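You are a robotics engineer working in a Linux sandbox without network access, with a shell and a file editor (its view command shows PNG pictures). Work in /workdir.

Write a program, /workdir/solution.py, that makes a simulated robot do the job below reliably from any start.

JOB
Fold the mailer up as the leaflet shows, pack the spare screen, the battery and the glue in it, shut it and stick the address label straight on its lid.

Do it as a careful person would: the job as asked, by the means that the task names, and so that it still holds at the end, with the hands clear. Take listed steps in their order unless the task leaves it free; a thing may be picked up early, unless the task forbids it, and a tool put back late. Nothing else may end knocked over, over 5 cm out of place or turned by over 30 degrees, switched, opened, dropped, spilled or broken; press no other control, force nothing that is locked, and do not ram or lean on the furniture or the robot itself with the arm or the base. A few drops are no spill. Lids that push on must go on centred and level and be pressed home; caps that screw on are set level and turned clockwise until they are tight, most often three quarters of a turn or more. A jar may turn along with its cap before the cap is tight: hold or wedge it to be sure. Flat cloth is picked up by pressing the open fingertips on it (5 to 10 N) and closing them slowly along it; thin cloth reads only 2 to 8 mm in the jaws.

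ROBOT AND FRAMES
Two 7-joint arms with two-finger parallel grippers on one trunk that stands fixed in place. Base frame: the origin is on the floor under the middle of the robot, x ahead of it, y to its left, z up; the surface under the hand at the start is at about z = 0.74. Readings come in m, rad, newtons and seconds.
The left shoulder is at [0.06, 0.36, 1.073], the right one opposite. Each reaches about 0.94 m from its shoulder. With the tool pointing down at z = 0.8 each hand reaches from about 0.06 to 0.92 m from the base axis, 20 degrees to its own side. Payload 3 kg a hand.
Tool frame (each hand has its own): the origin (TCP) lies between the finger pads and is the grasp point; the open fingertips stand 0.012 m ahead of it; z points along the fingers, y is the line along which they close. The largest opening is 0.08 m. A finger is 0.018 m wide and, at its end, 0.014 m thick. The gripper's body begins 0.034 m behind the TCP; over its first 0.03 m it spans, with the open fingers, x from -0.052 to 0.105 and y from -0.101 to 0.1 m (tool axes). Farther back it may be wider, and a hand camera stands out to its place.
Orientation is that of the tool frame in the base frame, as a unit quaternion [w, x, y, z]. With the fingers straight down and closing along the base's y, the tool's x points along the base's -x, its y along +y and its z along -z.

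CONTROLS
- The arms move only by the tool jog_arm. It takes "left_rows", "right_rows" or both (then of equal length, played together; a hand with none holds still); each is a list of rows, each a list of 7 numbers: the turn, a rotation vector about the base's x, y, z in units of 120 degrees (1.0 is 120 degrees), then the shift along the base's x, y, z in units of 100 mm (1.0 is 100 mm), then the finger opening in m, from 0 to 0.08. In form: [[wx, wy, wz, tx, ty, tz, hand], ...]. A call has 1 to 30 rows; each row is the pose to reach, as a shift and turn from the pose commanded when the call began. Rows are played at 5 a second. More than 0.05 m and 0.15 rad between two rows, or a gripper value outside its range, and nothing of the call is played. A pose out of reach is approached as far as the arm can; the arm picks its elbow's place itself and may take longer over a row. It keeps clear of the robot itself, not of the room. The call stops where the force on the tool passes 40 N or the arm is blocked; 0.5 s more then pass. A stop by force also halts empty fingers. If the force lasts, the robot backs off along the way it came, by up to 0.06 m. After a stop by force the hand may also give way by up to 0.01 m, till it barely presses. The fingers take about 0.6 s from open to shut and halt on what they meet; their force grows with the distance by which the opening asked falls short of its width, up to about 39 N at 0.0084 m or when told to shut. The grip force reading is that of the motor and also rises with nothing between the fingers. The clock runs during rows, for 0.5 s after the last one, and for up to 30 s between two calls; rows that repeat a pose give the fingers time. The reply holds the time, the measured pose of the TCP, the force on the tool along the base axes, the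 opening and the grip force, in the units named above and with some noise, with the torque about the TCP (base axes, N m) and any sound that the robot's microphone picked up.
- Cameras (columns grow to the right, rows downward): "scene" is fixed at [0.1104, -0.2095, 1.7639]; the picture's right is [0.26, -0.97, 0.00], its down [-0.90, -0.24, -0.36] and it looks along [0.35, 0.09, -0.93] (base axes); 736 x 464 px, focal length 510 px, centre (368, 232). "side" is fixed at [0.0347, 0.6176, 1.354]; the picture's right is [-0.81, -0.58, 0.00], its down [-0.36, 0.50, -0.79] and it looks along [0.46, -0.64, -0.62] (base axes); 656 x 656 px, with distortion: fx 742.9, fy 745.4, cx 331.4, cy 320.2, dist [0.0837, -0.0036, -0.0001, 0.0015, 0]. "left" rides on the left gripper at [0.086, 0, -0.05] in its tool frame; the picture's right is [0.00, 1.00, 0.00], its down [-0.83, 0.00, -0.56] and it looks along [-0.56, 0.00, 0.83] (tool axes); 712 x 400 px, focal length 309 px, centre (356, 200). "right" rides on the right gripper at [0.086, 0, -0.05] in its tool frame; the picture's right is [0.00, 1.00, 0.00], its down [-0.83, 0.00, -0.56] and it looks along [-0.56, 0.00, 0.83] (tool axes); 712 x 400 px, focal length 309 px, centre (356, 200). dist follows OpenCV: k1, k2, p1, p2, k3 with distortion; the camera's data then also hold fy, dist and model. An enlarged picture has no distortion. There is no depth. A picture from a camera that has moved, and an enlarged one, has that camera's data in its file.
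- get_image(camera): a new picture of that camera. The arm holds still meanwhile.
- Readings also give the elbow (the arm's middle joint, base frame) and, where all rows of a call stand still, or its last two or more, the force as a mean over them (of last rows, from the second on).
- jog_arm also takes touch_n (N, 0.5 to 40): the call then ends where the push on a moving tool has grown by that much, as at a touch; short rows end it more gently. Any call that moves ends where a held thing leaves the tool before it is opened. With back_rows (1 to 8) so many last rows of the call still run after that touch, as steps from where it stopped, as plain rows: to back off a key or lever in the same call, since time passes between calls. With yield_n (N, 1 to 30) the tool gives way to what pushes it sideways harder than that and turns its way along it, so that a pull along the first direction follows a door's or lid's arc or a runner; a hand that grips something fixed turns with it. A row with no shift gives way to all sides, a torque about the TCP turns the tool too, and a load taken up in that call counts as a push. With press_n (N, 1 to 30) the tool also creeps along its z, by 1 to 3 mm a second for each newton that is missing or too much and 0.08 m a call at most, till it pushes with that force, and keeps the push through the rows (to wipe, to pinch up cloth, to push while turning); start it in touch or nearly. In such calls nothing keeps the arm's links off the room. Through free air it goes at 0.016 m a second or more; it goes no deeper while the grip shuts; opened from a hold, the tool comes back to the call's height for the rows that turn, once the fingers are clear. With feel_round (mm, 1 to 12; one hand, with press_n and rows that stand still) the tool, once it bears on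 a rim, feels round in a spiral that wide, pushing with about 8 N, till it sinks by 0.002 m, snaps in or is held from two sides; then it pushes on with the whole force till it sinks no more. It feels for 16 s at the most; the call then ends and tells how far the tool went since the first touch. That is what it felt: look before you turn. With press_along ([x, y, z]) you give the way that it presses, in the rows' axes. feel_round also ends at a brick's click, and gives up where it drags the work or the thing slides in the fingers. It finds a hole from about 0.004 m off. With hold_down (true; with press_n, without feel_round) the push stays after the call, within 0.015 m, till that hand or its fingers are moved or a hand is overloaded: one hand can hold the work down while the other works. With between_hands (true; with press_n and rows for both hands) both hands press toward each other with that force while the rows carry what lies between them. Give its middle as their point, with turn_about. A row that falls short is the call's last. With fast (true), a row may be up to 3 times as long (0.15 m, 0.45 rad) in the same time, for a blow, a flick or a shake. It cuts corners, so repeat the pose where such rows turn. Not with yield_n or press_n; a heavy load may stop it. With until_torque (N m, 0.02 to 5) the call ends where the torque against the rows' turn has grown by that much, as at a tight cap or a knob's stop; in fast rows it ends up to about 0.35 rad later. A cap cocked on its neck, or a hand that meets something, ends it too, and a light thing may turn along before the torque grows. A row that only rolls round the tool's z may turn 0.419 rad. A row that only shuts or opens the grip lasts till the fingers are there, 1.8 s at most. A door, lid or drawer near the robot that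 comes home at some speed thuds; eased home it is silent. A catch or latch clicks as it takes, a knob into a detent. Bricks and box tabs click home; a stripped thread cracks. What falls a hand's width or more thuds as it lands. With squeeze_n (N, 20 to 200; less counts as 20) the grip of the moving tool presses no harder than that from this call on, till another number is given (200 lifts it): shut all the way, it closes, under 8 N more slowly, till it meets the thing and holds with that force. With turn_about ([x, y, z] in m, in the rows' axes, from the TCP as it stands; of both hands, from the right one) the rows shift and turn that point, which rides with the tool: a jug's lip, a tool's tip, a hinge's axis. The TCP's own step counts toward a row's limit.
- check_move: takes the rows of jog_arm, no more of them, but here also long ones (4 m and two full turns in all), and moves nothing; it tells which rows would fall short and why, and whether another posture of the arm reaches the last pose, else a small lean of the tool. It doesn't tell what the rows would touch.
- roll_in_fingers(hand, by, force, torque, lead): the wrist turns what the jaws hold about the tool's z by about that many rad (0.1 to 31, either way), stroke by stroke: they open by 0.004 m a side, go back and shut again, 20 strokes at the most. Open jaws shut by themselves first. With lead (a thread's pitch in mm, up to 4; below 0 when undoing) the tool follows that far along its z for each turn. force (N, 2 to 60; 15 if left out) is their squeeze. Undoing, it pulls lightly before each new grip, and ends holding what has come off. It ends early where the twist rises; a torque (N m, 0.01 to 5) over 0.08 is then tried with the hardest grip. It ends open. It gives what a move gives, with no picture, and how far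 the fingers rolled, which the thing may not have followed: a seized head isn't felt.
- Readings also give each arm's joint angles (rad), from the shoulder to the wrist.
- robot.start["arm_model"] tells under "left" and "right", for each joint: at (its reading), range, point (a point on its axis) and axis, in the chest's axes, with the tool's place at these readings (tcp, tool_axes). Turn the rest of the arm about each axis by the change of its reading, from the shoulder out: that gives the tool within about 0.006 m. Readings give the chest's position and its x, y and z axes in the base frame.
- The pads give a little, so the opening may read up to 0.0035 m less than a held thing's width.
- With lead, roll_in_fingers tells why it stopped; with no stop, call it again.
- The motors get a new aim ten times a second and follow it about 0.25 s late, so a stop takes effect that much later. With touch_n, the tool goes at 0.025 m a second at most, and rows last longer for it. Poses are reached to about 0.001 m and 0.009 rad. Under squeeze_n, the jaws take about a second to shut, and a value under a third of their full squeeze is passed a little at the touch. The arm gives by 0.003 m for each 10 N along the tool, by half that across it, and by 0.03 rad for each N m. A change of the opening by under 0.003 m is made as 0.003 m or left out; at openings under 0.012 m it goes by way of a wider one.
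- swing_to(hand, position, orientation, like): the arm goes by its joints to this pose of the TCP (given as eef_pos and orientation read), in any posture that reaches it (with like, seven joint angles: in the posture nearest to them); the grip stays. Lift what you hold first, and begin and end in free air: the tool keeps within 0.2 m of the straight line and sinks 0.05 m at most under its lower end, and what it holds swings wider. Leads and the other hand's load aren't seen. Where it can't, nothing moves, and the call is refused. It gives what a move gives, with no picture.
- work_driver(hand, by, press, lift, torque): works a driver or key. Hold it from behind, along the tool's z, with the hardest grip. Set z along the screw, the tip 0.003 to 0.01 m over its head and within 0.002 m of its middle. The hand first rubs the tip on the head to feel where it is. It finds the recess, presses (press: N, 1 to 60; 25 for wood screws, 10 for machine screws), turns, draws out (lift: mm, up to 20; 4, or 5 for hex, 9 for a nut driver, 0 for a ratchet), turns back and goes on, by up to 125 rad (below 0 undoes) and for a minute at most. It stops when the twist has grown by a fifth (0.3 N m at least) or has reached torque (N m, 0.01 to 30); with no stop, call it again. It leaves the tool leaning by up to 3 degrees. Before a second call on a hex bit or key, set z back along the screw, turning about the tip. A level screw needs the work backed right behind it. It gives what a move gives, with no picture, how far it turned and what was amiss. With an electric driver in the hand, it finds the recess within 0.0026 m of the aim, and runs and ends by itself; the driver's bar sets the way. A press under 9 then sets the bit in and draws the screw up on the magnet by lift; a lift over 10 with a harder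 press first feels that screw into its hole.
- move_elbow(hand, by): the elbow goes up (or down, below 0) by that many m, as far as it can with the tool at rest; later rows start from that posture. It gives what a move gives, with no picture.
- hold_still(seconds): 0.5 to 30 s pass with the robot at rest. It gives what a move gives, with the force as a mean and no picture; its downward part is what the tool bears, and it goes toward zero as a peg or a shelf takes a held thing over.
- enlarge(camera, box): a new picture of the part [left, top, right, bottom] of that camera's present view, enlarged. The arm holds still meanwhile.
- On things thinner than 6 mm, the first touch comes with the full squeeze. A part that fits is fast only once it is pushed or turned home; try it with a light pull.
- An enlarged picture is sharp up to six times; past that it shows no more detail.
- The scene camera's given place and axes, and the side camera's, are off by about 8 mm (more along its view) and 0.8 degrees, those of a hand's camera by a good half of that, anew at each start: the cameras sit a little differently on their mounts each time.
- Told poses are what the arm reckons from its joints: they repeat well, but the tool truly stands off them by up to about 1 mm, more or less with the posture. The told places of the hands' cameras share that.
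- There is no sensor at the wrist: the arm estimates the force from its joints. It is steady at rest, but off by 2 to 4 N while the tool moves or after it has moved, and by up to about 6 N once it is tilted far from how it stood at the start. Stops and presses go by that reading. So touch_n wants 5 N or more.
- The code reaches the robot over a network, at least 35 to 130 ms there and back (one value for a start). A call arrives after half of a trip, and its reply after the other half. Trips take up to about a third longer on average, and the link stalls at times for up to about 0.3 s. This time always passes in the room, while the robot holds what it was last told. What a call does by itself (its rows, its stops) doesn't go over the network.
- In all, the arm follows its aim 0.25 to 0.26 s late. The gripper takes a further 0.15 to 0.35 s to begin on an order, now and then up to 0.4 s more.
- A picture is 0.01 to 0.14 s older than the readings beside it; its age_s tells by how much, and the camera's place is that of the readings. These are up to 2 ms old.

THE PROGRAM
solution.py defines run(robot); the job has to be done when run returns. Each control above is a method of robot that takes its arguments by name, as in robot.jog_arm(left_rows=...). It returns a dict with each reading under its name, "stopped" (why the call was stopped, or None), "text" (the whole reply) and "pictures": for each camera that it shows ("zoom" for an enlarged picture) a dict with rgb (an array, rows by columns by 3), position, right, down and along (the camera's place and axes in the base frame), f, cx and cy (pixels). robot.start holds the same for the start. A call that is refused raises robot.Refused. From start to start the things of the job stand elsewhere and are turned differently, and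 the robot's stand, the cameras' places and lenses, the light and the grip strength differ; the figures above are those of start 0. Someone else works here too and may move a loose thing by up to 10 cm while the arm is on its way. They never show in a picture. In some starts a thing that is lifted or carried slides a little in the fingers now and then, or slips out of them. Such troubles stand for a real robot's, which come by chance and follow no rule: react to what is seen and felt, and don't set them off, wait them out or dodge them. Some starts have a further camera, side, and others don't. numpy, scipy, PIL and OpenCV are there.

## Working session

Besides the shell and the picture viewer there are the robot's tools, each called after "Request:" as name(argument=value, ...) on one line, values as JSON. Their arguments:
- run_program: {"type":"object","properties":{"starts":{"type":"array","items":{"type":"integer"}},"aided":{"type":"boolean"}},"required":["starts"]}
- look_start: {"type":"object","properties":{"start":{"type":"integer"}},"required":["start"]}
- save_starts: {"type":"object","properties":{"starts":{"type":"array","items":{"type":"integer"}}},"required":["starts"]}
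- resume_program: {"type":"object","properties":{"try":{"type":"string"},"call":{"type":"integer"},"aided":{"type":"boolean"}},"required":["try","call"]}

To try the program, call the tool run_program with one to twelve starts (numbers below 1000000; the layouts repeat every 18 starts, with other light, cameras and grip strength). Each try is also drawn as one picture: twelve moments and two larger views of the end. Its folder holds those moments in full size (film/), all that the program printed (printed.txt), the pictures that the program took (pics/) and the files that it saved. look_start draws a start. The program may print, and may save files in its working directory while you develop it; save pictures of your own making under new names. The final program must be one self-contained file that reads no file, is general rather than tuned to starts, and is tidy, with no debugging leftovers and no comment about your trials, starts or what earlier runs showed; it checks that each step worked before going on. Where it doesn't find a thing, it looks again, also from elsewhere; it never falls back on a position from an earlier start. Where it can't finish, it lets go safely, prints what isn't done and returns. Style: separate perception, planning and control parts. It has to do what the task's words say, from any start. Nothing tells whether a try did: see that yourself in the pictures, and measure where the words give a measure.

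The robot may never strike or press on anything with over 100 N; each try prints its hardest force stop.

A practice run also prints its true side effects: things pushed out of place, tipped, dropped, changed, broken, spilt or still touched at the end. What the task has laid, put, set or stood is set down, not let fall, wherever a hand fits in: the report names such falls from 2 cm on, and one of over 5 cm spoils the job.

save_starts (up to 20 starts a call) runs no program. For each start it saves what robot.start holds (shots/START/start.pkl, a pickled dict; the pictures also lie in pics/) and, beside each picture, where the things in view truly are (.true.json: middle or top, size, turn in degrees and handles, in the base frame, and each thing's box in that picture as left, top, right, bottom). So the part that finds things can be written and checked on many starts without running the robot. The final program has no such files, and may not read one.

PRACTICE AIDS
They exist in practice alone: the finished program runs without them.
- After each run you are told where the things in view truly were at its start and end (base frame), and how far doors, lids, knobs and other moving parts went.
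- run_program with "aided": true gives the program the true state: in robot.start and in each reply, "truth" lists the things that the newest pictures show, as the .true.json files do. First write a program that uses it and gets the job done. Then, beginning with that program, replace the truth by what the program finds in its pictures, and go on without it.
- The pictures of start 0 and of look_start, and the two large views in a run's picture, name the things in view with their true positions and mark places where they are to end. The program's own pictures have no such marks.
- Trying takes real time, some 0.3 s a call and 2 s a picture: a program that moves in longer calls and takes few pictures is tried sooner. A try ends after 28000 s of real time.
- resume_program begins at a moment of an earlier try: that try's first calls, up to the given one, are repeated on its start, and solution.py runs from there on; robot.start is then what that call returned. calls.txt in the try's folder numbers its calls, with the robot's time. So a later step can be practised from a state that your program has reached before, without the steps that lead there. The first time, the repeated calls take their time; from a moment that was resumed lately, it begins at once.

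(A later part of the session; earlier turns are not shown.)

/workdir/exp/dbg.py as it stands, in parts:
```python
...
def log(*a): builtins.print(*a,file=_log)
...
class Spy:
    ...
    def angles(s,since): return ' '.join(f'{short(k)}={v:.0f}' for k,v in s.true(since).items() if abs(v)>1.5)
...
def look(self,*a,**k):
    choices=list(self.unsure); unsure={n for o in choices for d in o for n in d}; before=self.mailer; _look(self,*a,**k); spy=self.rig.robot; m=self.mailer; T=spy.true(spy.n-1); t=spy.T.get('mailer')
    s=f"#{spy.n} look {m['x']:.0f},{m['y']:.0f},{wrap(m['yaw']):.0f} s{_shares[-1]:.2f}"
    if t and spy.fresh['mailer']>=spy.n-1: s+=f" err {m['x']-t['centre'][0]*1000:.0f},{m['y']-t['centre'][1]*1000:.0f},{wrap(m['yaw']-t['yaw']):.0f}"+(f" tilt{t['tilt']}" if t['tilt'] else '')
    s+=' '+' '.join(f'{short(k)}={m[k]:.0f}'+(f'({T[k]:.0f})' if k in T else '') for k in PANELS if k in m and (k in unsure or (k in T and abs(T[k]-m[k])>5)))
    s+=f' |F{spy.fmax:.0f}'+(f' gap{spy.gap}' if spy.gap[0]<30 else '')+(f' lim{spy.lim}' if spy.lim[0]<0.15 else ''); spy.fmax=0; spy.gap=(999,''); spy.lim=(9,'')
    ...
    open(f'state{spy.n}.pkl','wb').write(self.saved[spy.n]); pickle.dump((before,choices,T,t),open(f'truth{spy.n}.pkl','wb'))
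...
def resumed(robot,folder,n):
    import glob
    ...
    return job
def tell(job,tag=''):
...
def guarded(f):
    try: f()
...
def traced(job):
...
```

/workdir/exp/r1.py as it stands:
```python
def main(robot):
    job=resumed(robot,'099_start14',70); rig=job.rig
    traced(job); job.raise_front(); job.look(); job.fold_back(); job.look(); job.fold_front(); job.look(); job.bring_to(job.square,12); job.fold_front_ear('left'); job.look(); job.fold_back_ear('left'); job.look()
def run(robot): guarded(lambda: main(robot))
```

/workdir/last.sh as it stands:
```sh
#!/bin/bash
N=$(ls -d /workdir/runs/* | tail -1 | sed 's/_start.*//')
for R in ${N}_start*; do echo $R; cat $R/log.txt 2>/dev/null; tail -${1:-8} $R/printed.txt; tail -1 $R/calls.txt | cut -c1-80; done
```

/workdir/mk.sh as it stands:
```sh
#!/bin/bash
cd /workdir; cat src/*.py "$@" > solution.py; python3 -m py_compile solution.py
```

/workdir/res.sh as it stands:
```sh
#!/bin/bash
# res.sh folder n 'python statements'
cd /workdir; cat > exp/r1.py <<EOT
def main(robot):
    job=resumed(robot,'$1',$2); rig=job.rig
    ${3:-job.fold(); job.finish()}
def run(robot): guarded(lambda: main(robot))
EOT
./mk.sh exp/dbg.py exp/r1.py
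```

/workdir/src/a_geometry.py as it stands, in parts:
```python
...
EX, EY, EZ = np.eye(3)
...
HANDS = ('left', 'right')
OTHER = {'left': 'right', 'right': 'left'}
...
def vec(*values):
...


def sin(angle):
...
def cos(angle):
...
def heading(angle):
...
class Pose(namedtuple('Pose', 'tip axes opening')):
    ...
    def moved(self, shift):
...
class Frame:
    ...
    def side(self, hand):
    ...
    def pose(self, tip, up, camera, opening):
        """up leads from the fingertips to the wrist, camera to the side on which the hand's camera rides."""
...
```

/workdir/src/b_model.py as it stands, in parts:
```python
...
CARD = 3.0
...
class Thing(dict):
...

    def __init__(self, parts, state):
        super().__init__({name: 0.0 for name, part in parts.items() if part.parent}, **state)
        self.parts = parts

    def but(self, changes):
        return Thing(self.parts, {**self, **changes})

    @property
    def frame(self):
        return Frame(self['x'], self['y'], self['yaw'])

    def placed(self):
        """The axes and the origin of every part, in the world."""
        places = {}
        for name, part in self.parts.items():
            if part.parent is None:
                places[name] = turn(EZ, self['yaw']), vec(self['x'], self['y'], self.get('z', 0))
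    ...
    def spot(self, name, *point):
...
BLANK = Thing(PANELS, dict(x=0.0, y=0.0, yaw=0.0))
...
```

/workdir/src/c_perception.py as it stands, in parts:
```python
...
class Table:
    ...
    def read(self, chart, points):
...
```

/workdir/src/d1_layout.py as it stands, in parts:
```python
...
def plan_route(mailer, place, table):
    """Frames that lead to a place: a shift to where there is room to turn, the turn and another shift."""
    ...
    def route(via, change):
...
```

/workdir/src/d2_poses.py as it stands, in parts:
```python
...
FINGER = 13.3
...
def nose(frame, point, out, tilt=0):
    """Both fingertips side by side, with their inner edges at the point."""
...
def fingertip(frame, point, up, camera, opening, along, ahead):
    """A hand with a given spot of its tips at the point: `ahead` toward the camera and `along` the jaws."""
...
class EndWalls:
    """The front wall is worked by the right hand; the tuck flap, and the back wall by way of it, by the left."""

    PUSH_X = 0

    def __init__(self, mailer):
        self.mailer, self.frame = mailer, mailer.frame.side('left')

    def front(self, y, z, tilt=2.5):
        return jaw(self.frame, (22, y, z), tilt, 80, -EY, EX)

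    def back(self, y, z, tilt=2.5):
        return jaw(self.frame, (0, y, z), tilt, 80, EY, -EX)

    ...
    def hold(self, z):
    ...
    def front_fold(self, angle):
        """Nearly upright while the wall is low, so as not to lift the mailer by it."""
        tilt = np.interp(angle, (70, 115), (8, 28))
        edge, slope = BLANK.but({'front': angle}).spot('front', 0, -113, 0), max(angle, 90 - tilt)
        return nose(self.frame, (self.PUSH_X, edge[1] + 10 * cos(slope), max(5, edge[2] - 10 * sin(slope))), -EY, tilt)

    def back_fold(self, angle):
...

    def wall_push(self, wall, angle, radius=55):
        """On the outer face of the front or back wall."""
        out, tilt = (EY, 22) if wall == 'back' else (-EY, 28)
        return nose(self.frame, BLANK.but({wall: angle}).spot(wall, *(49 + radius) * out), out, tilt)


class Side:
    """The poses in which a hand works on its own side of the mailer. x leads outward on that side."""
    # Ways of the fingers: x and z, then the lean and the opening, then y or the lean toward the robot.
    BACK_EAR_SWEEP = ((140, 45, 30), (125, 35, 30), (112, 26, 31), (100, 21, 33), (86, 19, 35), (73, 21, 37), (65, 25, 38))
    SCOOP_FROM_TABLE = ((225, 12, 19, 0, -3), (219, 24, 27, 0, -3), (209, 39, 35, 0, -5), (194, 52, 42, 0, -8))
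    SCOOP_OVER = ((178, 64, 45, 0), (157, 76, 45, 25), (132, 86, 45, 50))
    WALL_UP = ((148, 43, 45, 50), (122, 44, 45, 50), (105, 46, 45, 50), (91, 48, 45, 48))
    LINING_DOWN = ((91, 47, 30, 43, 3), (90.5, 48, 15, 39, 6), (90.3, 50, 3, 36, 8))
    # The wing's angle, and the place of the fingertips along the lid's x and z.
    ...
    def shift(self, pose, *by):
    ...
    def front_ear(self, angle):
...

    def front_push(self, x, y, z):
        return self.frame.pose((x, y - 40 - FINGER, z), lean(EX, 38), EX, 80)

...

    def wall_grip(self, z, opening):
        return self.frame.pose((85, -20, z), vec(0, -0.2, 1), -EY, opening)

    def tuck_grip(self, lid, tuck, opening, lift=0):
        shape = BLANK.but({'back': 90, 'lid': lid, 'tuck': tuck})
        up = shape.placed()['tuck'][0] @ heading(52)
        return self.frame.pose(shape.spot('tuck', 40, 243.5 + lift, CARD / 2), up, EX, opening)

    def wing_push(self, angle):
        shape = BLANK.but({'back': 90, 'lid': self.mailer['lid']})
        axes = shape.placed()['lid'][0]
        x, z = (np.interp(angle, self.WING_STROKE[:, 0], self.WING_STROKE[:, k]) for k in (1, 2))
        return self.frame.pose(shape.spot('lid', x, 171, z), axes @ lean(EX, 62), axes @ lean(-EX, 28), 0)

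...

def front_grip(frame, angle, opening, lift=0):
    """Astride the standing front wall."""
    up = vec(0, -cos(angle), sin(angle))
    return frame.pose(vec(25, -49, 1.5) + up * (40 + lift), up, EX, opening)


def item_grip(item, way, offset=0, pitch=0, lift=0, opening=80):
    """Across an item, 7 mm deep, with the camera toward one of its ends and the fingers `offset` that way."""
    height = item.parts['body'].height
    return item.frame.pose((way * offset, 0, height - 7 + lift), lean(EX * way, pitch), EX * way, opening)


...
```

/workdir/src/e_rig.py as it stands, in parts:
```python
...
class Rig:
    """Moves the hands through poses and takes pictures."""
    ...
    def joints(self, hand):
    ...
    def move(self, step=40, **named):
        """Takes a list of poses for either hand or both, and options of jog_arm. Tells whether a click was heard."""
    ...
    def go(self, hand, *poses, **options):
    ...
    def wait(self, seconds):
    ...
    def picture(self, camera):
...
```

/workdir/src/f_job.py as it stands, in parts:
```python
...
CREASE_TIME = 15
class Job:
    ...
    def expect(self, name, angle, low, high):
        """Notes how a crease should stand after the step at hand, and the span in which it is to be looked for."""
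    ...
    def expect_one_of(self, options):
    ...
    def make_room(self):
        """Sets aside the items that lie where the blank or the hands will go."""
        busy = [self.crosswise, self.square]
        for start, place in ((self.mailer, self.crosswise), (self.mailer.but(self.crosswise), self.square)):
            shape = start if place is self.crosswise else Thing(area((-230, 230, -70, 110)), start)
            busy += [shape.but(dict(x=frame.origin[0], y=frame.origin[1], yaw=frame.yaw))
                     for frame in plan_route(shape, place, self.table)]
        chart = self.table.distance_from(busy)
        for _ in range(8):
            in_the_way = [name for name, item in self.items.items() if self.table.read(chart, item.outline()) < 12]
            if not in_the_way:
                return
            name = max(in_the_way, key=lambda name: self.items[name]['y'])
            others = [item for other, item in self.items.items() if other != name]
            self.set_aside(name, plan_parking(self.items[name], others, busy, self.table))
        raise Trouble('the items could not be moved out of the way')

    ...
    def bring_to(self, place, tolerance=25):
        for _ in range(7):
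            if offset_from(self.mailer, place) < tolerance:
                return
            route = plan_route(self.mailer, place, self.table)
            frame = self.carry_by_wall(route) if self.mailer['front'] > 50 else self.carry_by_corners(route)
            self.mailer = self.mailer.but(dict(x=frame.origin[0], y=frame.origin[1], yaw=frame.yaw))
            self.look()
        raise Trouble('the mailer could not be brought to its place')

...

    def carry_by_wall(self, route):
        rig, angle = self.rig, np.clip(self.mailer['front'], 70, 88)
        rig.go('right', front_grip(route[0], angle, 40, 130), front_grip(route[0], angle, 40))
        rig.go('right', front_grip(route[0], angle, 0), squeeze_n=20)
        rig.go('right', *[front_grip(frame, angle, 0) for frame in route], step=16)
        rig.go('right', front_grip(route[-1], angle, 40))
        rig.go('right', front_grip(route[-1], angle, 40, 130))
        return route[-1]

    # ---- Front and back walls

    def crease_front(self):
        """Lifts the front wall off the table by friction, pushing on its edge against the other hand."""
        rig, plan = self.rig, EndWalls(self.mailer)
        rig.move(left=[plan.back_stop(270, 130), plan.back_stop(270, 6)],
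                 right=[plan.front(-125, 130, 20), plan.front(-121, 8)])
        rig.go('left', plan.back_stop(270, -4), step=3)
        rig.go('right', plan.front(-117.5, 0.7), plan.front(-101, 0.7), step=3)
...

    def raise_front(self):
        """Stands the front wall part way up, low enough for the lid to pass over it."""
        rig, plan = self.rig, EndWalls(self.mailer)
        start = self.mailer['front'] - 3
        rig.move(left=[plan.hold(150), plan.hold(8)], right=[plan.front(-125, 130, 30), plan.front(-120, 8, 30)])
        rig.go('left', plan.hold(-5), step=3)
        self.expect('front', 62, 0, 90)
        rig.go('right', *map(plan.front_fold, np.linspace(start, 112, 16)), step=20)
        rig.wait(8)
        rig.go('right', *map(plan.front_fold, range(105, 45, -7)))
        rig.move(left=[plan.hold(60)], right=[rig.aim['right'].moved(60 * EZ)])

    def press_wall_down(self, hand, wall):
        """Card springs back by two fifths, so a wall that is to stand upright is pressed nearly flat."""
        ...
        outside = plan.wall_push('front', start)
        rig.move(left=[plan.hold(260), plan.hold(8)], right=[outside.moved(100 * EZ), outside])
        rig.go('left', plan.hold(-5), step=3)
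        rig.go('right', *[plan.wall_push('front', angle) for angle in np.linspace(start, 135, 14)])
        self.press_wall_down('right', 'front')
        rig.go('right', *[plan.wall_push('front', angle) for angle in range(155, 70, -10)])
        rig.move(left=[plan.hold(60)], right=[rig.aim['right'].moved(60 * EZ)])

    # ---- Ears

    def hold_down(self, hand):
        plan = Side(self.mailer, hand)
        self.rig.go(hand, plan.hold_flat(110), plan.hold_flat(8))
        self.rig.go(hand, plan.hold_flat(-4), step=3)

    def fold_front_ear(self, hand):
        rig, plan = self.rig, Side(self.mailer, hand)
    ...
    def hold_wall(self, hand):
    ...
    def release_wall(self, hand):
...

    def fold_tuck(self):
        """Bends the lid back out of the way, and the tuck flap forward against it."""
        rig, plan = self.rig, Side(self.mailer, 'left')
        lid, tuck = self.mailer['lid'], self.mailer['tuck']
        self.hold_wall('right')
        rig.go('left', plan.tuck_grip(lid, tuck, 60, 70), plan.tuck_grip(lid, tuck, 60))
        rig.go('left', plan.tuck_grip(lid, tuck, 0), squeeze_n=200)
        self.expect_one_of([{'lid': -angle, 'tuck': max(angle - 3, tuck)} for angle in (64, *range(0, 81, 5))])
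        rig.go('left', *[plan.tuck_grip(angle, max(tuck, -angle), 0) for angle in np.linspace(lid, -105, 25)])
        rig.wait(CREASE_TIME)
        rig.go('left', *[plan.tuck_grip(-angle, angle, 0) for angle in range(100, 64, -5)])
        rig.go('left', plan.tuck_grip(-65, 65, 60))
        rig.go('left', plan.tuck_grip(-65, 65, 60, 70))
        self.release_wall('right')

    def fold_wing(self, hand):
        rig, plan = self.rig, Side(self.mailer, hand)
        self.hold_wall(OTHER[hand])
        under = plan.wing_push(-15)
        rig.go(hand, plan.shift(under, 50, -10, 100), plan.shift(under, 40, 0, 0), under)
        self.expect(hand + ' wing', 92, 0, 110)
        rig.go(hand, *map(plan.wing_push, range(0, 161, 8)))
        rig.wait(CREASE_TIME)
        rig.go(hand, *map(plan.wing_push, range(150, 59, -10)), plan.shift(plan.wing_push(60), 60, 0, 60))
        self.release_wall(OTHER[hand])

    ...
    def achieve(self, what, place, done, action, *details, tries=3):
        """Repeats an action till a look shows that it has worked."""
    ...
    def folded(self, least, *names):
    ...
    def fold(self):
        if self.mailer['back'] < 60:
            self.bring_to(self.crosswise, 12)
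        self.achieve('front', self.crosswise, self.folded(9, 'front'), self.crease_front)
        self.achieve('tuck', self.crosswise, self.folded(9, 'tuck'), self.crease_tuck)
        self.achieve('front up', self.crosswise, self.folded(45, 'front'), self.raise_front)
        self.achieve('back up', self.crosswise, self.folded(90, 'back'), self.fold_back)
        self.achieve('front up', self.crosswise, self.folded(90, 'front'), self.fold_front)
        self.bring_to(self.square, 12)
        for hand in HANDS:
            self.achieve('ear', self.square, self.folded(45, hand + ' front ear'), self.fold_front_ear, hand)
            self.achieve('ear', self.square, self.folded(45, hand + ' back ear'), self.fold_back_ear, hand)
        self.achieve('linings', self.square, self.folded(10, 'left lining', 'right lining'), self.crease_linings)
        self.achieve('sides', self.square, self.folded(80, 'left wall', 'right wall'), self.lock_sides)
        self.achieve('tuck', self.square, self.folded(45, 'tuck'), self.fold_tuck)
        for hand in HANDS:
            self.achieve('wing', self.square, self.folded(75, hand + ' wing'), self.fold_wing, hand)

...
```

```bash
cd /workdir; python3 - <<'E'
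p='src/d2_poses.py'; s=open(p).read()
s=s.replace("    PUSH_X = 0\n\n","").replace("self.PUSH_X","0")
old=s[s.index("    def wall_push(self, wall, angle, radius=55):"):s.index("class Side:")]
s=s.replace(old,'''    def back_press(self, angle, radius=55):
        """On the outer face of the back wall, or further out on the lid."""
        return nose(self.frame, BLANK.but({'back': angle}).spot('back', 0, 49 + radius, 0), EY, 22)


''')
old=s[s.index("    def tuck_grip("):s.index("    def wing_push(")]
s=s.replace(old,'''    def tuck_grip(self, opening, lift=0, slant=0, **angles):
        shape = BLANK.but({name: angles.get(name, self.mailer[name]) for name in ('back', 'lid', 'tuck')})
        up = shape.placed()['tuck'][0] @ heading(90 - slant)
        return self.frame.pose(shape.spot('tuck', 65 * sin(slant), 243.5 + lift, CARD / 2), up, EX, opening)

''')
old=s[s.index("def front_grip("):s.index("def item_grip(")]
s=s.replace(old,'')
old=s[s.index("    def front_push("):s.index("    def wall_grip(")]
s=s.replace(old,'')
open(p,'w').write(s)

p='src/f_job.py'; s=open(p).read()
old=s[s.index("    def carry_by_wall("):s.index("    # ---- Front and back walls")]
s=s.replace(old,'''    def carry_by_tuck(self, route):
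        rig, plans = self.rig, [Side(self.mailer.at(frame), 'right') for frame in route]
        rig.go('right', plans[0].tuck_grip(60, 80), plans[0].tuck_grip(60))
        rig.go('right', plans[0].tuck_grip(0), squeeze_n=200)
        rig.go('right', *[plan.tuck_grip(0) for plan in plans], step=16)
        rig.go('right', plans[-1].tuck_grip(60))
        rig.go('right', plans[-1].tuck_grip(60, 80))
        return route[-1]

''')
s=s.replace("self.carry_by_wall(route) if self.mailer['front'] > 50","self.carry_by_tuck(route) if self.mailer['back'] > 50")
s=s.replace("self.mailer = self.mailer.but(dict(x=frame.origin[0], y=frame.origin[1], yaw=frame.yaw))","self.mailer = self.mailer.at(frame)")
s=s.replace('''            busy += [shape.but(dict(x=frame.origin[0], y=frame.origin[1], yaw=frame.yaw))
                     for frame in plan_route(shape, place, self.table)]''','''            busy += map(shape.at, plan_route(shape, place, self.table))''')
old=s[s.index("    def raise_front("):s.index("    # ---- Ears")]
s=s.replace(old,'''    def press_wall_down(self, hand, wall, pose_at):
        """Card springs back by two fifths, so a wall that is to stand upright is pressed nearly flat."""
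        self.expect(wall, 98, 0, 110)
        self.expect_one_of([{f'{side} {wall} ear': -angle for side in HANDS} for angle in (42, 20, 0)])
        for angle, seconds in ((150, 3), (158, 3), (167, 12)):
            self.rig.go(hand, pose_at(angle), step=2)
            self.rig.wait(seconds)

    def fold_back(self):
        """Swings the back wall over with the lid as the lever, then slides down the lid to press on the wall."""
        rig, plan = self.rig, EndWalls(self.mailer)
        start = self.mailer['back'] - 2
        outside = plan.frame.shift(plan.back_fold(start), 0, 15, 0)
        rig.move(left=[outside.moved(100 * EZ), outside], right=[plan.hold(150), plan.hold(8)])
        rig.go('right', plan.hold(-5), step=3)
        self.expect('lid', 3, -10, 20)
        rig.go('left', *map(plan.back_fold, np.linspace(start, 118, 22)))
        rig.go('left', *[plan.back_press(128, radius) for radius in (150, 100, 55)], step=15)
        self.press_wall_down('left', 'back', plan.back_press)
        rig.go('left', *[plan.back_press(*at) for at in ((145,), (120,), (118, 100), (116, 150))],
               *map(plan.back_fold, (110, 95, 80)), step=20)
        rig.move(left=[plan.frame.shift(plan.back_fold(80), 0, 60, 40)], right=[plan.hold(60)])

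    def fold_front(self):
        rig, plan = self.rig, EndWalls(self.mailer)
        start = min(self.mailer['front'], 85) - 3
        outside = plan.frame.shift(plan.front_fold(start), 0, -12, 0)
        rig.move(left=[plan.hold(260), plan.hold(8)], right=[outside.moved(100 * EZ), outside])
        rig.go('left', plan.hold(-5), step=3)
        rig.go('right', *map(plan.front_fold, np.linspace(start, 135, 22)))
        self.press_wall_down('right', 'front', plan.front_fold)
        rig.go('right', *map(plan.front_fold, range(155, 70, -10)))
        rig.move(left=[plan.hold(60)], right=[rig.aim['right'].moved(60 * EZ)])

''')
s=s.replace("        self.achieve('front up', self.crosswise, self.folded(45, 'front'), self.raise_front)\n","")
old=s[s.index("    def fold_tuck("):s.index("    def fold_wing(")]
s=s.replace(old,'''    def fold_tuck(self):
        """Bends the lid back out of the way, and the tuck flap forward against it."""
        rig, plan = self.rig, Side(self.mailer, 'left')
        lid, tuck = self.mailer['lid'], self.mailer['tuck']

        def grip(angle, opening, lift=0):
            return plan.tuck_grip(opening, lift, 38, back=90, lid=angle, tuck=max(tuck, -angle))

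        self.hold_wall('right')
        rig.go('left', grip(lid, 60, 70), grip(lid, 60))
        rig.go('left', grip(lid, 0), squeeze_n=200)
        self.expect_one_of([{'lid': -angle, 'tuck': max(angle - 3, tuck)} for angle in (64, *range(0, 81, 5))])
        rig.go('left', *[grip(angle, 0) for angle in np.linspace(lid, -105, 25)])
        rig.wait(CREASE_TIME)
        rig.go('left', *[grip(angle, 0) for angle in range(-100, -64, 5)])
        rig.go('left', grip(-65, 60))
        rig.go('left', grip(-65, 60, 70))
        self.release_wall('right')

''')
open(p,'w').write(s)
p='src/b_model.py'; s=open(p).read()
s=s.replace('''    @property
    def frame(self):''','''    def at(self, frame):
        return self.but(dict(x=frame.origin[0], y=frame.origin[1], yaw=frame.yaw))

    @property
    def frame(self):''')
open(p,'w').write(s)
E
./res.sh 106_start14 112 "traced(job); job.bring_to(job.square,12); job.achieve('ear', job.square, job.folded(45, 'left front ear'), job.fold_front_ear, 'left')"
```

```text
(no output)
```

Request:
resume_program(try="106_start14", call=112, aided=true)

```text
start 14: the program ran to its end; ended at 299 s after 18 calls; force stops 0; side effects: none; picture: runs/107_start14/film.png
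truly, at the start (base frame, m): mailer middle [0.449, 0.106, 0.741], turned -86.0 degrees; spare screen middle [0.583, 0.398, 0.748], turned -55.0 degrees; mailer inside top [0.453, 0.106, 0.743], turned -86.0 degrees; battery middle [0.48, 0.523, 0.748], turned -6.0 degrees; glue middle [0.7, 0.265, 0.749], turned -145.0 degrees; address label middle [0.588, -0.326, 0.815], turned -82.0 degrees; mailer left inner wall middle [0.435, 0.297, 0.741], turned to -0.0 degrees (shut 90.0, open 0.0); label feeder middle [0.628, -0.32, 0.777], turned -82.0 degrees; mailer right lid wing middle [0.616, 0.017, 0.741], turned to 0.0 degrees (shut 90.0, open 0.0); mailer left wall top middle [0.437, 0.262, 0.741], turned to -0.0 degrees (shut 90.0, open 0.0); mailer right back ear middle [0.536, 0.005, 0.741], turned to 0.0 degrees (shut 90.0, open 0.0); mailer left outer wall middle [0.44, 0.226, 0.741], turned to -0.0 degrees (shut 90.0, open 0.0); mailer right inner wall middle [0.463, -0.086, 0.741], turned to -0.0 degrees (shut 90.0, open 0.0); mailer left back ear middle [0.521, 0.217, 0.741], turned to 0.0 degrees (shut 90.0, open 0.0); mailer right wall top middle [0.46, -0.051, 0.741], turned to -0.0 degrees (shut 90.0, open 0.0); mailer right outer wall middle [0.457, -0.015, 0.741], turned to -0.0 degrees (shut 90.0, open 0.0)
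truly, at the end (base frame, m): mailer middle [0.465, 0.037, 0.742], turned -93.0 degrees; spare screen middle [0.58, 0.66, 0.748], turned 0.0 degrees; mailer inside top [0.469, 0.037, 0.743], turned -93.0 degrees; battery middle [0.48, 0.523, 0.748], turned -6.0 degrees; glue middle [0.442, 0.66, 0.749], turned 0.0 degrees; address label middle [0.588, -0.326, 0.815], turned -82.0 degrees; mailer right lid wing middle [0.488, -0.065, 0.851], turned to 0.0 degrees (shut 90.0, open 0.0); mailer tuck flap middle [0.469, 0.037, 0.924], turned to 13.8 degrees (shut 90.0, open 0.0); mailer left lid wing middle [0.497, 0.136, 0.851], turned to 0.5 degrees (shut 90.0, open 0.0); mailer lid middle [0.493, 0.036, 0.852], turned to 3.4 degrees (shut 90.0, open 0.0); mailer right back ear middle [0.519, -0.066, 0.775], turned to -44.7 degrees (shut 90.0, open 0.0); mailer left back ear middle [0.528, 0.134, 0.775], turned to -44.7 degrees (shut 90.0, open 0.0); mailer left front ear middle [0.436, 0.126, 0.775], turned to 81.3 degrees (shut 90.0, open 0.0); mailer right front ear middle [0.392, -0.061, 0.77], turned to -41.1 degrees (shut 90.0, open 0.0); mailer left inner wall middle [0.473, 0.228, 0.742], turned to 0.1 degrees (shut 90.0, open 0.0); mailer left wall top middle [0.472, 0.194, 0.741], turned to -0.0 degrees (shut 90.0, open 0.0)
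truly, parts that move: mailer left inner wall turns from 90 (shut) to 0 (open) degrees: -0 at the start, -0 to 0.6 on the way, 0.1 at the end; mailer right lid wing turns from 90 (shut) to 0 (open) degrees: 0 at the start, 0 to 0 on the way, 0 at the end; mailer left wall top turns from 90 (shut) to 0 (open) degrees: -0 at the start, -0.3 to 0.2 on the way, -0 at the end; mailer right back ear turns from 90 (shut) to 0 (open) degrees: 0 at the start, -44.8 to 0 on the way, -44.7 at the end; mailer left outer wall turns from 90 (shut) to 0 (open) degrees: -0 at the start, -0.5 to 0.2 on the way, 0 at the end; mailer right inner wall turns from 90 (shut) to 0 (open) degrees: -0 at the start, -0 to 0.5 on the way, 0.5 at the end; mailer left back ear turns from 90 (shut) to 0 (open) degrees: 0 at the start, -44.8 to 0 on the way, -44.7 at the end; mailer right wall top turns from 90 (shut) to 0 (open) degrees: -0 at the start, -0.5 to 0.3 on the way, -0.5 at the end
```

```bash
cd /workdir; ./last.sh 3
```

```text
/workdir/runs/107_start14
#113 carry_by_tuck
#114 r[ -0.  -1. 188.] box[-1. -1.  1.]y0t0 T=13 LID=4 F=97 Rfe=-42 Lfe=-42 B=100 Lbe=-45 Rbe=-45 
#115 r[ -0.  -1. 188.] box[-1.  1.  2.]y0t0 T=14 LID=4 F=96 Rfe=-42 Lfe=-42 B=100 Lbe=-45 Rbe=-45 
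#116 r[-122.   15.  188.] box[-116.   15.    2.]y-88t1 T=14 LID=4 F=96 Rfe=-42 Lfe=-42 B=101 Lbe=-45 Rbe=-45 
#117 r[-122.   15.  188.] box[-116.   16.    1.]y-88t0 T=14 LID=4 F=96 Rfe=-42 Lfe=-42 B=100 Lbe=-45 Rbe=-45 
#118 r[-160.   13.  258.] box[-116.   16.    1.]y-88t0 T=14 LID=4 F=96 Rfe=-42 Lfe=-42 B=100 Lbe=-45 Rbe=-45 
#119 l[175.  40. 300.] r[175.  40. 300.] box[-1.  5.  1.]y0t0 T=14 LID=4 Rfe=-42 Lfe=-42 Lbe=-45 Rbe=-45 
#121 look 455,41,-90 s0.79 err 0,-0,-0  |F3
#121 fold_front_ear left
#122 r[186.   0.  10.] box[-0. -0.  1.]y0t0 LID=4 F=96 Rfe=-42 B=100 Rbe=-45 
#123 r[186.   0.  -2.] re[0. 0. 7.]F[ 2. -5. 22.] box[ 1. -0.  2.]y0t0 LID=4 F=96 Rfe=-42 B=100 Rbe=-45 
#124 l[113. -87.  17.] re[0. 1. 7.]F[ 2. -4. 22.] box[ 1. -0.  2.]y0t0 F=96 Rfe=-42 Lfe=-41 Rbe=-45 
#125 l[75. -9. 28.] re[3. 3. 7.]F[ 9.  0. 20.] box[ 5. 11.  5.]y-3t2 F=82 Lfe=139 Lbe=-45 Rbe=-45 Row=2 
#127 l[156. -24.  56.] re[2. 3. 7.]F[ 9. -0. 21.] box[ 5. 10.  2.]y-2t0 Rfe=-41 Lfe=81 Rbe=-45 
#128 l[175.  40. 300.] r[175.  40. 300.] box[ 4. 10.  2.]y-3t0 T=14 LID=3 Rfe=-41 Lfe=81 Lbe=-45 Rbe=-45 
#130 look 465,37,-93 s0.69 err 0,0,0 Lfe=77(81) |F23 lim(0.0, 'rq1#122')
130 299.0 s get_image
```

```bash
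cd /workdir; cat > exp/t1.py <<'E'
def q(rig,tag): log(tag,*[f"{h[0]}{np.round(np.array(rig.joints(h))*100)} e{np.array(rig.reply[h+'_elbow'])*1000}" for h in HANDS])
def main(robot):
    job=resumed(robot,'107_start14',121); rig=job.rig; traced(job); q(rig,'look')
    hand='left'; plan=Side(job.mailer,hand)
    job.hold_down('right'); q(rig,'hold')
    start=job.mailer['left front ear']-20
    rig.go(hand, plan.shift(plan.front_ear(start), 0, -20, 90), plan.front_ear(start))
    for a,b in ((start,-20),(-20,10),(10,40),(40,60),(60,80),(80,100),(100,115),(115,130)):
        rig.go(hand, *map(plan.front_ear, np.linspace(a, b, 4)), step=12)
        if b in (10,80,130): rig.picture('right'); rig.picture('scene'); tell(job)
    rig.wait(15)
    rig.go(hand, *map(plan.front_ear, (120, 100, 80, 60)), plan.shift(plan.front_ear(60), 40, 0, 40), step=20)
    rig.picture('scene'); tell(job)
    job.expect('left front ear',77,0,100); job.expect('front',90,70,100); job.look(); q(rig,'look')
def run(robot): guarded(lambda: main(robot))
E
./mk.sh exp/dbg.py exp/t1.py
```

```text
(no output)
```

Request:
resume_program(try="107_start14", call=121, aided=true)

```text
start 14: the program ran to its end; ended at 307 s after 24 calls; force stops 0; side effects: none; picture: runs/108_start14/film.png
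truly, at the start (base frame, m): mailer middle [0.449, 0.106, 0.741], turned -86.0 degrees; spare screen middle [0.583, 0.398, 0.748], turned -55.0 degrees; mailer inside top [0.453, 0.106, 0.743], turned -86.0 degrees; battery middle [0.48, 0.523, 0.748], turned -6.0 degrees; glue middle [0.7, 0.265, 0.749], turned -145.0 degrees; address label middle [0.588, -0.326, 0.815], turned -82.0 degrees; mailer left inner wall middle [0.435, 0.297, 0.741], turned to -0.0 degrees (shut 90.0, open 0.0); label feeder middle [0.628, -0.32, 0.777], turned -82.0 degrees; mailer right lid wing middle [0.616, 0.017, 0.741], turned to 0.0 degrees (shut 90.0, open 0.0); mailer left wall top middle [0.437, 0.262, 0.741], turned to -0.0 degrees (shut 90.0, open 0.0); mailer right back ear middle [0.536, 0.005, 0.741], turned to 0.0 degrees (shut 90.0, open 0.0); mailer left outer wall middle [0.44, 0.226, 0.741], turned to -0.0 degrees (shut 90.0, open 0.0); mailer right inner wall middle [0.463, -0.086, 0.741], turned to -0.0 degrees (shut 90.0, open 0.0); mailer left back ear middle [0.521, 0.217, 0.741], turned to 0.0 degrees (shut 90.0, open 0.0); mailer right wall top middle [0.46, -0.051, 0.741], turned to -0.0 degrees (shut 90.0, open 0.0); mailer right outer wall middle [0.457, -0.015, 0.741], turned to -0.0 degrees (shut 90.0, open 0.0)
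truly, at the end (base frame, m): mailer middle [0.46, 0.04, 0.742], turned -92.0 degrees; spare screen middle [0.58, 0.66, 0.748], turned 0.0 degrees; mailer inside top [0.464, 0.04, 0.743], turned -92.0 degrees; battery middle [0.48, 0.523, 0.748], turned -6.0 degrees; glue middle [0.442, 0.66, 0.749], turned 0.0 degrees; address label middle [0.588, -0.326, 0.815], turned -82.0 degrees; mailer right lid wing middle [0.485, -0.061, 0.851], turned to 0.0 degrees (shut 90.0, open 0.0); mailer left lid wing middle [0.49, 0.14, 0.851], turned to 0.5 degrees (shut 90.0, open 0.0); mailer tuck flap middle [0.464, 0.04, 0.924], turned to 13.8 degrees (shut 90.0, open 0.0); mailer lid middle [0.488, 0.039, 0.852], turned to 3.4 degrees (shut 90.0, open 0.0); mailer right back ear middle [0.516, -0.062, 0.775], turned to -44.7 degrees (shut 90.0, open 0.0); mailer left back ear middle [0.521, 0.138, 0.775], turned to -44.7 degrees (shut 90.0, open 0.0); mailer left front ear middle [0.43, 0.13, 0.775], turned to 78.5 degrees (shut 90.0, open 0.0); mailer right front ear middle [0.39, -0.059, 0.771], turned to -41.5 degrees (shut 90.0, open 0.0); mailer left inner wall middle [0.465, 0.232, 0.742], turned to 0.5 degrees (shut 90.0, open 0.0); mailer left wall top middle [0.464, 0.197, 0.742], turned to 0.5 degrees (shut 90.0, open 0.0)
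truly, parts that move: mailer left inner wall turns from 90 (shut) to 0 (open) degrees: -0 at the start, -0 to 0.5 on the way, 0.5 at the end; mailer right lid wing turns from 90 (shut) to 0 (open) degrees: 0 at the start, 0 to 0 on the way, 0 at the end; mailer left wall top turns from 90 (shut) to 0 (open) degrees: -0 at the start, -0.1 to 0.5 on the way, 0.5 at the end; mailer right back ear turns from 90 (shut) to 0 (open) degrees: 0 at the start, -44.8 to 0 on the way, -44.7 at the end; mailer left outer wall turns from 90 (shut) to 0 (open) degrees: -0 at the start, -2.6 to 0.2 on the way, 0 at the end; mailer right inner wall turns from 90 (shut) to 0 (open) degrees: -0 at the start, -0 to 0.5 on the way, 0.5 at the end; mailer left back ear turns from 90 (shut) to 0 (open) degrees: 0 at the start, -44.8 to 0 on the way, -44.7 at the end; mailer right wall top turns from 90 (shut) to 0 (open) degrees: -0 at the start, -0.5 to 0.3 on the way, -0.5 at the end
```

```bash
cd /workdir; ./last.sh 3
```

```text
/workdir/runs/108_start14
look l[  55.  -26.  -21.  241.   -8.  100. -119.] e[  65.  377. 1399.] r[ 248.   35. -206.  230.   36.  105. -136.] e[  47. -258. 1383.]
#123 r[186.   0.  10.] box[-0. -0.  1.]y0t0 LID=4 Rbe=-45 Rfe=-42 B=100 F=96 
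#124 r[186.   0.  -2.] re[-0.  1.  7.]F[ 4. -3. 20.] box[-0. -0.  2.]y0t0 LID=4 Rbe=-45 Rfe=-42 B=100 F=96 
hold l[  55.  -26.  -21.  241.   -8.  100. -119.] e[  65.  378. 1399.] r[ 283.  -58. -258.  254.  -61.    6.  -79.] e[ 294. -389. 1299.]
#125 l[113. -87.  17.] re[-0.  1.  7.]F[ 4. -3. 20.] box[-0. -0.  2.]y0t0 Rbe=-45 Lfe=-41 Rfe=-42 F=96 
#126 l[130. -68.  15.] re[-0.  1.  7.]F[ 4. -3. 20.] box[-0. -0.  2.]y0t0 Rbe=-45 Lfe=-13 Rfe=-42 
#127 l[132. -50.  13.] re[-0.  1.  7.]F[ 4. -3. 20.] box[-0. -0.  2.]y0t0 Lbe=-45 Rbe=-45 Lfe=12 Rfe=-42 
#129  re[-0.  1.  7.]F[ 4. -3. 20.] box[-0. -0.  2.]y0t0 Lbe=-45 Rbe=-45 Lfe=12 Rfe=-42 
#130 l[125. -32.  14.] re[-0.  1.  7.]F[ 4. -3. 20.] box[-0. -0.  2.]y0t0 Lbe=-45 Rbe=-45 Lfe=40 Rfe=-42 Low=-2 
#131 l[116. -24.  16.] re[-0.  1.  7.]F[ 3. -2. 20.] box[-0.  1.  4.]y0t1 Lbe=-45 Rbe=-45 Lfe=58 Low=-3 
#132 l[104. -19.  18.] le[-1.  1. -0.]F[-3. -1.  2.] re[-0.  1.  7.]F[ 3. -2. 20.] box[-0.  1.  3.]y0t1 Lbe=-45 Rbe=-45 Lfe=78 Low=-2 
#134  le[-1.  1. -0.]F[-3. -1.  2.] re[-0.  1.  7.]F[ 3. -2. 20.] box[-0.  1.  3.]y0t1 Lbe=-45 Rbe=-45 Lfe=78 Low=-2 
#135 l[93. -2. 25.] re[-0.  2.  7.]F[ 1.  0. 19.] box[1. 7. 5.]y-2t2 Lbe=-45 Lfe=98 Row=2 F=93 Low=-2 
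#136 l[84. -4. 27.] le[-1.  1.  0.]F[-4. -1.  3.] re[-0.  2.  7.]F[ 1.  0. 19.] box[1. 7. 6.]y-2t3 Lbe=-45 Lfe=121 Row=3 F=93 Low=-2 
#137 l[76. -8. 28.] le[ 0.  0. -0.]F[-3. -1.  3.] re[-0.  2.  7.]F[ 1.  0. 18.] box[1. 6. 5.]y-2t3 Lbe=-45 Lfe=135 Row=2 B=100 F=84 
#139  le[ 0.  0. -0.]F[-3. -1.  3.] re[-0.  2.  7.]F[ 1.  0. 18.] box[1. 6. 5.]y-2t3 Lbe=-45 Lfe=135 Row=2 B=100 F=84 
#141 l[156. -24.  56.] re[-0.  2.  7.]F[ 2. -0. 19.] box[1. 6. 2.]y-1t0 Rbe=-45 Lfe=78 Rfe=-42 
#142  re[-0.  2.  7.]F[ 2. -0. 19.] box[1. 6. 2.]y-1t0 Rbe=-45 Lfe=78 Rfe=-42 
#143 l[175.  40. 300.] r[175.  40. 300.] box[1. 5. 2.]y-2t0 T=14 LID=3 Lbe=-45 Rbe=-45 Lfe=78 Rfe=-42 
#145 look 460,40,-92 s0.84 err 0,0,0 F=83 Lfe=77(78) |F21 lim(0.01, 'rq1#123')
look l[  56.  -25.  -23.  239.   -7.  100. -121.] e[  70.  376. 1399.] r[ 164.  -34. -110.  228.  -35.  104.  -83.] e[ 138. -425. 1383.]
145 307.4 s get_image
```

```bash
cd /workdir; cat >> exp/dbg.py <<'E'
def q(rig,tag=''): log(tag,*[f"{h[0]}{np.round(np.array(rig.joints(h))*100)}" for h in HANDS])
def probe(job,hand='left'):
    rig=job.rig; f=job.mailer.frame.side(hand); p=rig.aim[hand]
    Rig.move(rig,**{hand:[p.moved(EZ*max(0,120-p.tip[2])),f.pose((30,-90,110),vec(0.2,-0.3,1),-EY,30)]}); tell(job,'probe')
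E
cat > exp/t1.py <<'E'
def ear(plan,angle,r,z,ahead):
    a=np.array([85+r*cos(angle),-47.5+r*sin(angle),z])+1.5*vec(sin(angle),-cos(angle),0)
    a[1]+=z*np.tan(np.radians(np.interp(angle,(20,70),(6,2))))
    return fingertip(plan.frame,a,vec(0.4,-0.33,1),-EY,0,-FINGER,ahead)
def main(robot):
    job=resumed(robot,'107_start14',121); rig=job.rig; traced(job)
    for hand,last in (('left',130),('right',118)):
        plan=Side(job.mailer,hand)
        job.hold_down(OTHER[hand])
        P=lambda a: ear(plan,a,np.interp(a,(60,130),(30,38)),np.interp(a,(0,130),(42,27)),np.interp(a,(70,110),(-8.5,8.5)))
        start=job.mailer[hand+' front ear']-20
        rig.go(hand, plan.shift(P(start), 0, -20, 90), P(start))
        for a,b in ((start,10),(10,60),(60,80),(80,100),(100,115),(115,last)):
            rig.go(hand, *map(P, np.linspace(a, b, 5)), step=12)
        rig.wait(15); tell(job)
        rig.go(hand, *map(P, (110, 100, 80, 60)), plan.shift(P(60), 40, 0, 40), step=20)
        probe(job,hand)
        job.expect(hand+' front ear',77,0,100); job.expect('front',90,70,100); job.look(); q(rig,'look')
def run(robot): guarded(lambda: main(robot))
E
./mk.sh exp/dbg.py exp/t1.py
```

```text
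(no output)
```

Request:
resume_program(try="107_start14", call=121, aided=true)

```text
start 14: the program ran to its end; ended at 351 s after 31 calls; force stops 0; side effects: none; picture: runs/109_start14/film.png
truly, at the start (base frame, m): mailer middle [0.449, 0.106, 0.741], turned -86.0 degrees; spare screen middle [0.583, 0.398, 0.748], turned -55.0 degrees; mailer inside top [0.453, 0.106, 0.743], turned -86.0 degrees; battery middle [0.48, 0.523, 0.748], turned -6.0 degrees; glue middle [0.7, 0.265, 0.749], turned -145.0 degrees; address label middle [0.588, -0.326, 0.815], turned -82.0 degrees; mailer left inner wall middle [0.435, 0.297, 0.741], turned to -0.0 degrees (shut 90.0, open 0.0); label feeder middle [0.628, -0.32, 0.777], turned -82.0 degrees; mailer right lid wing middle [0.616, 0.017, 0.741], turned to 0.0 degrees (shut 90.0, open 0.0); mailer left wall top middle [0.437, 0.262, 0.741], turned to -0.0 degrees (shut 90.0, open 0.0); mailer right back ear middle [0.536, 0.005, 0.741], turned to 0.0 degrees (shut 90.0, open 0.0); mailer left outer wall middle [0.44, 0.226, 0.741], turned to -0.0 degrees (shut 90.0, open 0.0); mailer right inner wall middle [0.463, -0.086, 0.741], turned to -0.0 degrees (shut 90.0, open 0.0); mailer left back ear middle [0.521, 0.217, 0.741], turned to 0.0 degrees (shut 90.0, open 0.0); mailer right wall top middle [0.46, -0.051, 0.741], turned to -0.0 degrees (shut 90.0, open 0.0); mailer right outer wall middle [0.457, -0.015, 0.741], turned to -0.0 degrees (shut 90.0, open 0.0)
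truly, at the end (base frame, m): mailer middle [0.504, 0.038, 0.741], turned -90.0 degrees; spare screen middle [0.58, 0.66, 0.748], turned 0.0 degrees; mailer inside top [0.508, 0.038, 0.743], turned -90.0 degrees; battery middle [0.48, 0.523, 0.748], turned -6.0 degrees; glue middle [0.442, 0.66, 0.749], turned 0.0 degrees; address label middle [0.588, -0.326, 0.815], turned -82.0 degrees; mailer tuck flap middle [0.514, 0.038, 0.925], turned to 13.8 degrees (shut 90.0, open 0.0); mailer left lid wing middle [0.536, 0.138, 0.852], turned to 0.4 degrees (shut 90.0, open 0.0); mailer right lid wing middle [0.535, -0.063, 0.852], turned to 0.0 degrees (shut 90.0, open 0.0); mailer lid middle [0.535, 0.037, 0.852], turned to 3.4 degrees (shut 90.0, open 0.0); mailer left back ear middle [0.565, 0.137, 0.774], turned to -44.7 degrees (shut 90.0, open 0.0); mailer right back ear middle [0.564, -0.063, 0.774], turned to -44.7 degrees (shut 90.0, open 0.0); mailer left front ear middle [0.459, 0.144, 0.772], turned to -2.2 degrees (shut 90.0, open 0.0); mailer right front ear middle [0.458, -0.069, 0.772], turned to -0.9 degrees (shut 90.0, open 0.0); mailer right inner wall middle [0.503, -0.154, 0.743], turned to 1.2 degrees (shut 90.0, open 0.0); mailer left wall top middle [0.505, 0.194, 0.742], turned to -0.3 degrees (shut 90.0, open 0.0)
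truly, parts that move: mailer left inner wall turns from 90 (shut) to 0 (open) degrees: -0 at the start, -0 to 1.4 on the way, 0.4 at the end; mailer right lid wing turns from 90 (shut) to 0 (open) degrees: 0 at the start, 0 to 0 on the way, 0 at the end; mailer left wall top turns from 90 (shut) to 0 (open) degrees: -0 at the start, -0.4 to 4.8 on the way, -0.3 at the end; mailer right back ear turns from 90 (shut) to 0 (open) degrees: 0 at the start, -44.8 to 0 on the way, -44.7 at the end; mailer left outer wall turns from 90 (shut) to 0 (open) degrees: -0 at the start, -7.7 to 2 on the way, -0 at the end; mailer right inner wall turns from 90 (shut) to 0 (open) degrees: -0 at the start, -0 to 1.2 on the way, 1.2 at the end; mailer left back ear turns from 90 (shut) to 0 (open) degrees: 0 at the start, -44.8 to 0 on the way, -44.7 at the end; mailer right wall top turns from 90 (shut) to 0 (open) degrees: -0 at the start, -0.5 to 4.5 on the way, 1.3 at the end
```

```bash
cd /workdir; ./last.sh 3
```

```text
/workdir/runs/109_start14
#123 r[186.   0.  10.] box[-0. -0.  1.]y0t0 T=14 LID=4 Rbe=-45 Rfe=-42 B=100 F=96 
#124 r[186.   0.  -2.] le[-0. -0.  0.]F[-1. -3.  2.] re[0. 1. 7.]F[ 4. -2. 21.] box[-0. -0.  2.]y0t0 T=14 LID=4 Rbe=-45 Rfe=-42 B=100 F=96 
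#125 l[110. -78.  35.] re[0. 1. 7.]F[ 4. -2. 21.] box[-0. -0.  2.]y0t0 Rbe=-45 Lfe=-31 Rfe=-42 F=97 
#126 l[126. -48.  34.] re[0. 1. 7.]F[ 4. -2. 21.] box[-0. -0.  2.]y0t0 Lbe=-45 Rbe=-45 Lfe=8 Rfe=-42 
#127 l[113. -29.  28.] le[-4. -1.  2.]F[-7. -5.  7.] re[1. 2. 7.]F[ 3. -0. 20.] box[1. 3. 5.]y-1t2 Lbe=-45 Rbe=-45 Lfe=13 Rfe=-42 Row=2 Low=-8 Ltop=5 
#128 l[104. -19.  27.] le[-4. -1.  2.]F[-8. -4.  6.] re[1. 2. 7.]F[ 4.  2. 19.] box[ 3. 11.  5.]y-3t2 Lbe=-45 Rbe=-45 Lfe=12 Rfe=-42 Row=2 Low=-7 Ltop=5 
#129 l[93. -8. 27.] le[-3.  0.  1.]F[-6. -3.  4.] re[1. 3. 7.]F[ 4.  4. 19.] box[ 5. 20.  4.]y-5t2 Lbe=-45 Rbe=-45 Lfe=10 Rfe=-42 Row=2 F=128 Low=-6 Ltop=3 
#130 l[84. -5. 26.] le[-4. -1.  1.]F[-8. -4.  7.] re[1. 3. 7.]F[ 4.  4. 19.] box[ 6. 24.  4.]y-6t2 Lbe=-45 Rbe=-45 Lfe=9 Rfe=-42 Row=2 F=129 Low=-6 Ltop=4 
#131 l[75. -8. 24.] le[-1.  0.  1.]F[-4. -3.  5.] re[1. 3. 7.]F[ 4.  4. 19.] box[ 6. 24.  2.]y-7t1 Lbe=-45 Rbe=-45 Lfe=4 Rfe=-42 F=130 Low=-2 Ltop=2 
#132  le[0. 0. 0.]F[-2. -1.  3.] re[1. 3. 7.]F[ 4.  4. 20.] box[ 6. 24.  2.]y-7t0 Lbe=-45 Rbe=-45 Rfe=-41 F=127 
#133 l[153. -29.  68.] re[1. 3. 7.]F[ 3.  3. 20.] box[ 6. 25.  2.]y-7t0 Rbe=-45 Rfe=-41 
#134 probe re[0. 3. 7.]F[ 2.  3. 20.] box[ 6. 25.  2.]y-7t0 T=14 LID=3 Rbe=-45 Rfe=-41 F=97 
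#135 l[175.  40. 300.] r[175.  40. 300.] box[ 6. 25.  1.]y-7t0 T=14 LID=3 Lbe=-45 Rbe=-45 Rfe=-41 
#137 look 481,36,-97 s0.88 err 1,1,-0 F=97 Lfe=77(-0) |F22 lim(0.01, 'rq1#123')
look l[ 176.  -92. -122.  232.  -86.  136.  -59.] r[ 165.  -35. -111.  228.  -36.  104.  -82.]
#138 l[186.  -0.  10.] box[ 1. -1.  1.]y0t0 LID=3 Lbe=-45 B=99 F=97 
#139 l[186.  -0.  -2.] le[0. 1. 7.]F[-2. -5. 20.] box[ 1. -1.  2.]y0t0 T=14 Lbe=-45 B=99 F=97 
#140 r[110. -78.  35.] le[-0.  1.  7.]F[-4. -4. 20.] box[1. 2. 2.]y1t0 Lbe=-45 Rfe=-34 F=94 
#141 r[126. -48.  34.] le[-0.  1.  7.]F[-3. -4. 20.] box[1. 2. 2.]y1t0 Lbe=-45 Rfe=4 
#142 r[113. -29.  28.] le[-0.  1.  7.]F[-3. -3. 20.] re[ 2. -1.  2.]F[ 8. -4.  2.] box[1. 2. 5.]y1t2 Rbe=-45 Lfe=-2 Rfe=12 Rtop=4 Row=-7 Low=2 
#143 r[104. -19.  27.] le[-1.  2.  7.]F[-4. -0. 19.] re[ 3. -0.  2.]F[ 8. -3.  7.] box[-1. 10.  4.]y3t2 Rbe=-45 Lfe=-2 Rfe=12 Rtop=4 Row=-7 Low=2 
#144 r[93. -8. 27.] le[-1.  3.  7.]F[-5.  1. 19.] re[ 2. -0.  2.]F[ 7. -5.  5.] box[-3. 20.  4.]y5t2 Lbe=-45 Rbe=-45 Lfe=-2 Rfe=10 Rtop=3 Row=-6 F=128 Low=2 
#145 r[84. -5. 26.] le[-1.  3.  7.]F[-5.  1. 19.] re[ 3. -0.  2.]F[ 6. -5.  4.] box[-5. 24.  4.]y6t2 Lbe=-45 Rbe=-45 Lfe=-2 Rfe=9 Rtop=4 Row=-6 F=129 
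#146 r[82. -5. 26.] le[-1.  3.  7.]F[-5.  1. 19.] re[ 2. -0.  1.]F[ 6. -2.  2.] box[-5. 24.  3.]y7t1 Lbe=-45 Rbe=-45 Lfe=-2 Rfe=8 Rtop=3 Row=-5 F=129 
#147  le[-1.  3.  7.]F[-5.  1. 19.] re[ 1. -0.  1.]F[ 4. -1.  1.] box[-5. 24.  3.]y7t1 Lbe=-45 Rbe=-45 Lfe=-2 Rfe=6 Rtop=2 Row=-4 F=129 
#148 r[153. -29.  68.] le[-1.  3.  7.]F[-5.  0. 18.] box[-4. 24.  2.]y7t0 Lbe=-45 Lfe=-2 
#149 probe le[-1.  3.  7.]F[-3.  2. 19.] box[-4. 24.  2.]y7t0 T=14 LID=3 Lbe=-45 Lfe=-2 F=97 
#150 l[174.  18. 300.] r[174.  62. 300.] box[-5. 23.  1.]y7t0 T=14 LID=3 Lbe=-45 Rbe=-45 Lfe=-2 
#152 look 505,38,-90 s0.79 err 1,0,-0 F=97 Lfe=77(-2) Rfe=77(-1) |F21
look l[ 184.  -87. -129.  224.  -85.  134.  -62.] r[ 241.   23. -202.  223.   25.  102. -132.]
152 351.0 s get_image
```

```bash
cd /workdir; cat > exp/t1.py <<'E'
def ear(plan,angle,r,z,ahead):
    a=np.array([85+r*cos(angle),-47.5+r*sin(angle),z])+1.5*vec(sin(angle),-cos(angle),0)
    a[1]+=z*np.tan(np.radians(np.interp(angle,(20,70),(6,2))))
    return fingertip(plan.frame,a,vec(0.4,-0.33,1),-EY,0,-FINGER,ahead)
def main(robot):
    job=resumed(robot,'107_start14',121); rig=job.rig; traced(job)
    for hand,last in (('left',120),('right',130)):
        plan=Side(job.mailer,hand)
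        job.hold_down(OTHER[hand])
        P=lambda a: ear(plan,a,np.interp(a,(60,130),(36,38)),np.interp(a,(0,40,80,130),(17,20,30,28)),np.interp(a,(75,115),(-8.5,8.5)))
        start=job.mailer[hand+' front ear']-25
        rig.go(hand, plan.shift(P(start), 0, -20, 90), P(start))
        for a,b in ((start,10),(10,60),(60,80),(80,100),(100,110),(110,last)):
            rig.go(hand, *map(P, np.linspace(a, b, 5)), step=12)
        for k in range(2): rig.wait(6); tell(job)
        rig.go(hand, *map(P, (110, 100))); rig.go(hand, *map(P, (80, 60)), plan.shift(P(60), 40, 0, 40), step=20)
        probe(job,hand)
        job.expect(hand+' front ear',77,0,100); job.expect('front',90,70,100); job.look(); q(rig,'look')
def run(robot): guarded(lambda: main(robot))
E
./mk.sh exp/dbg.py exp/t1.py
```

```text
(no output)
```

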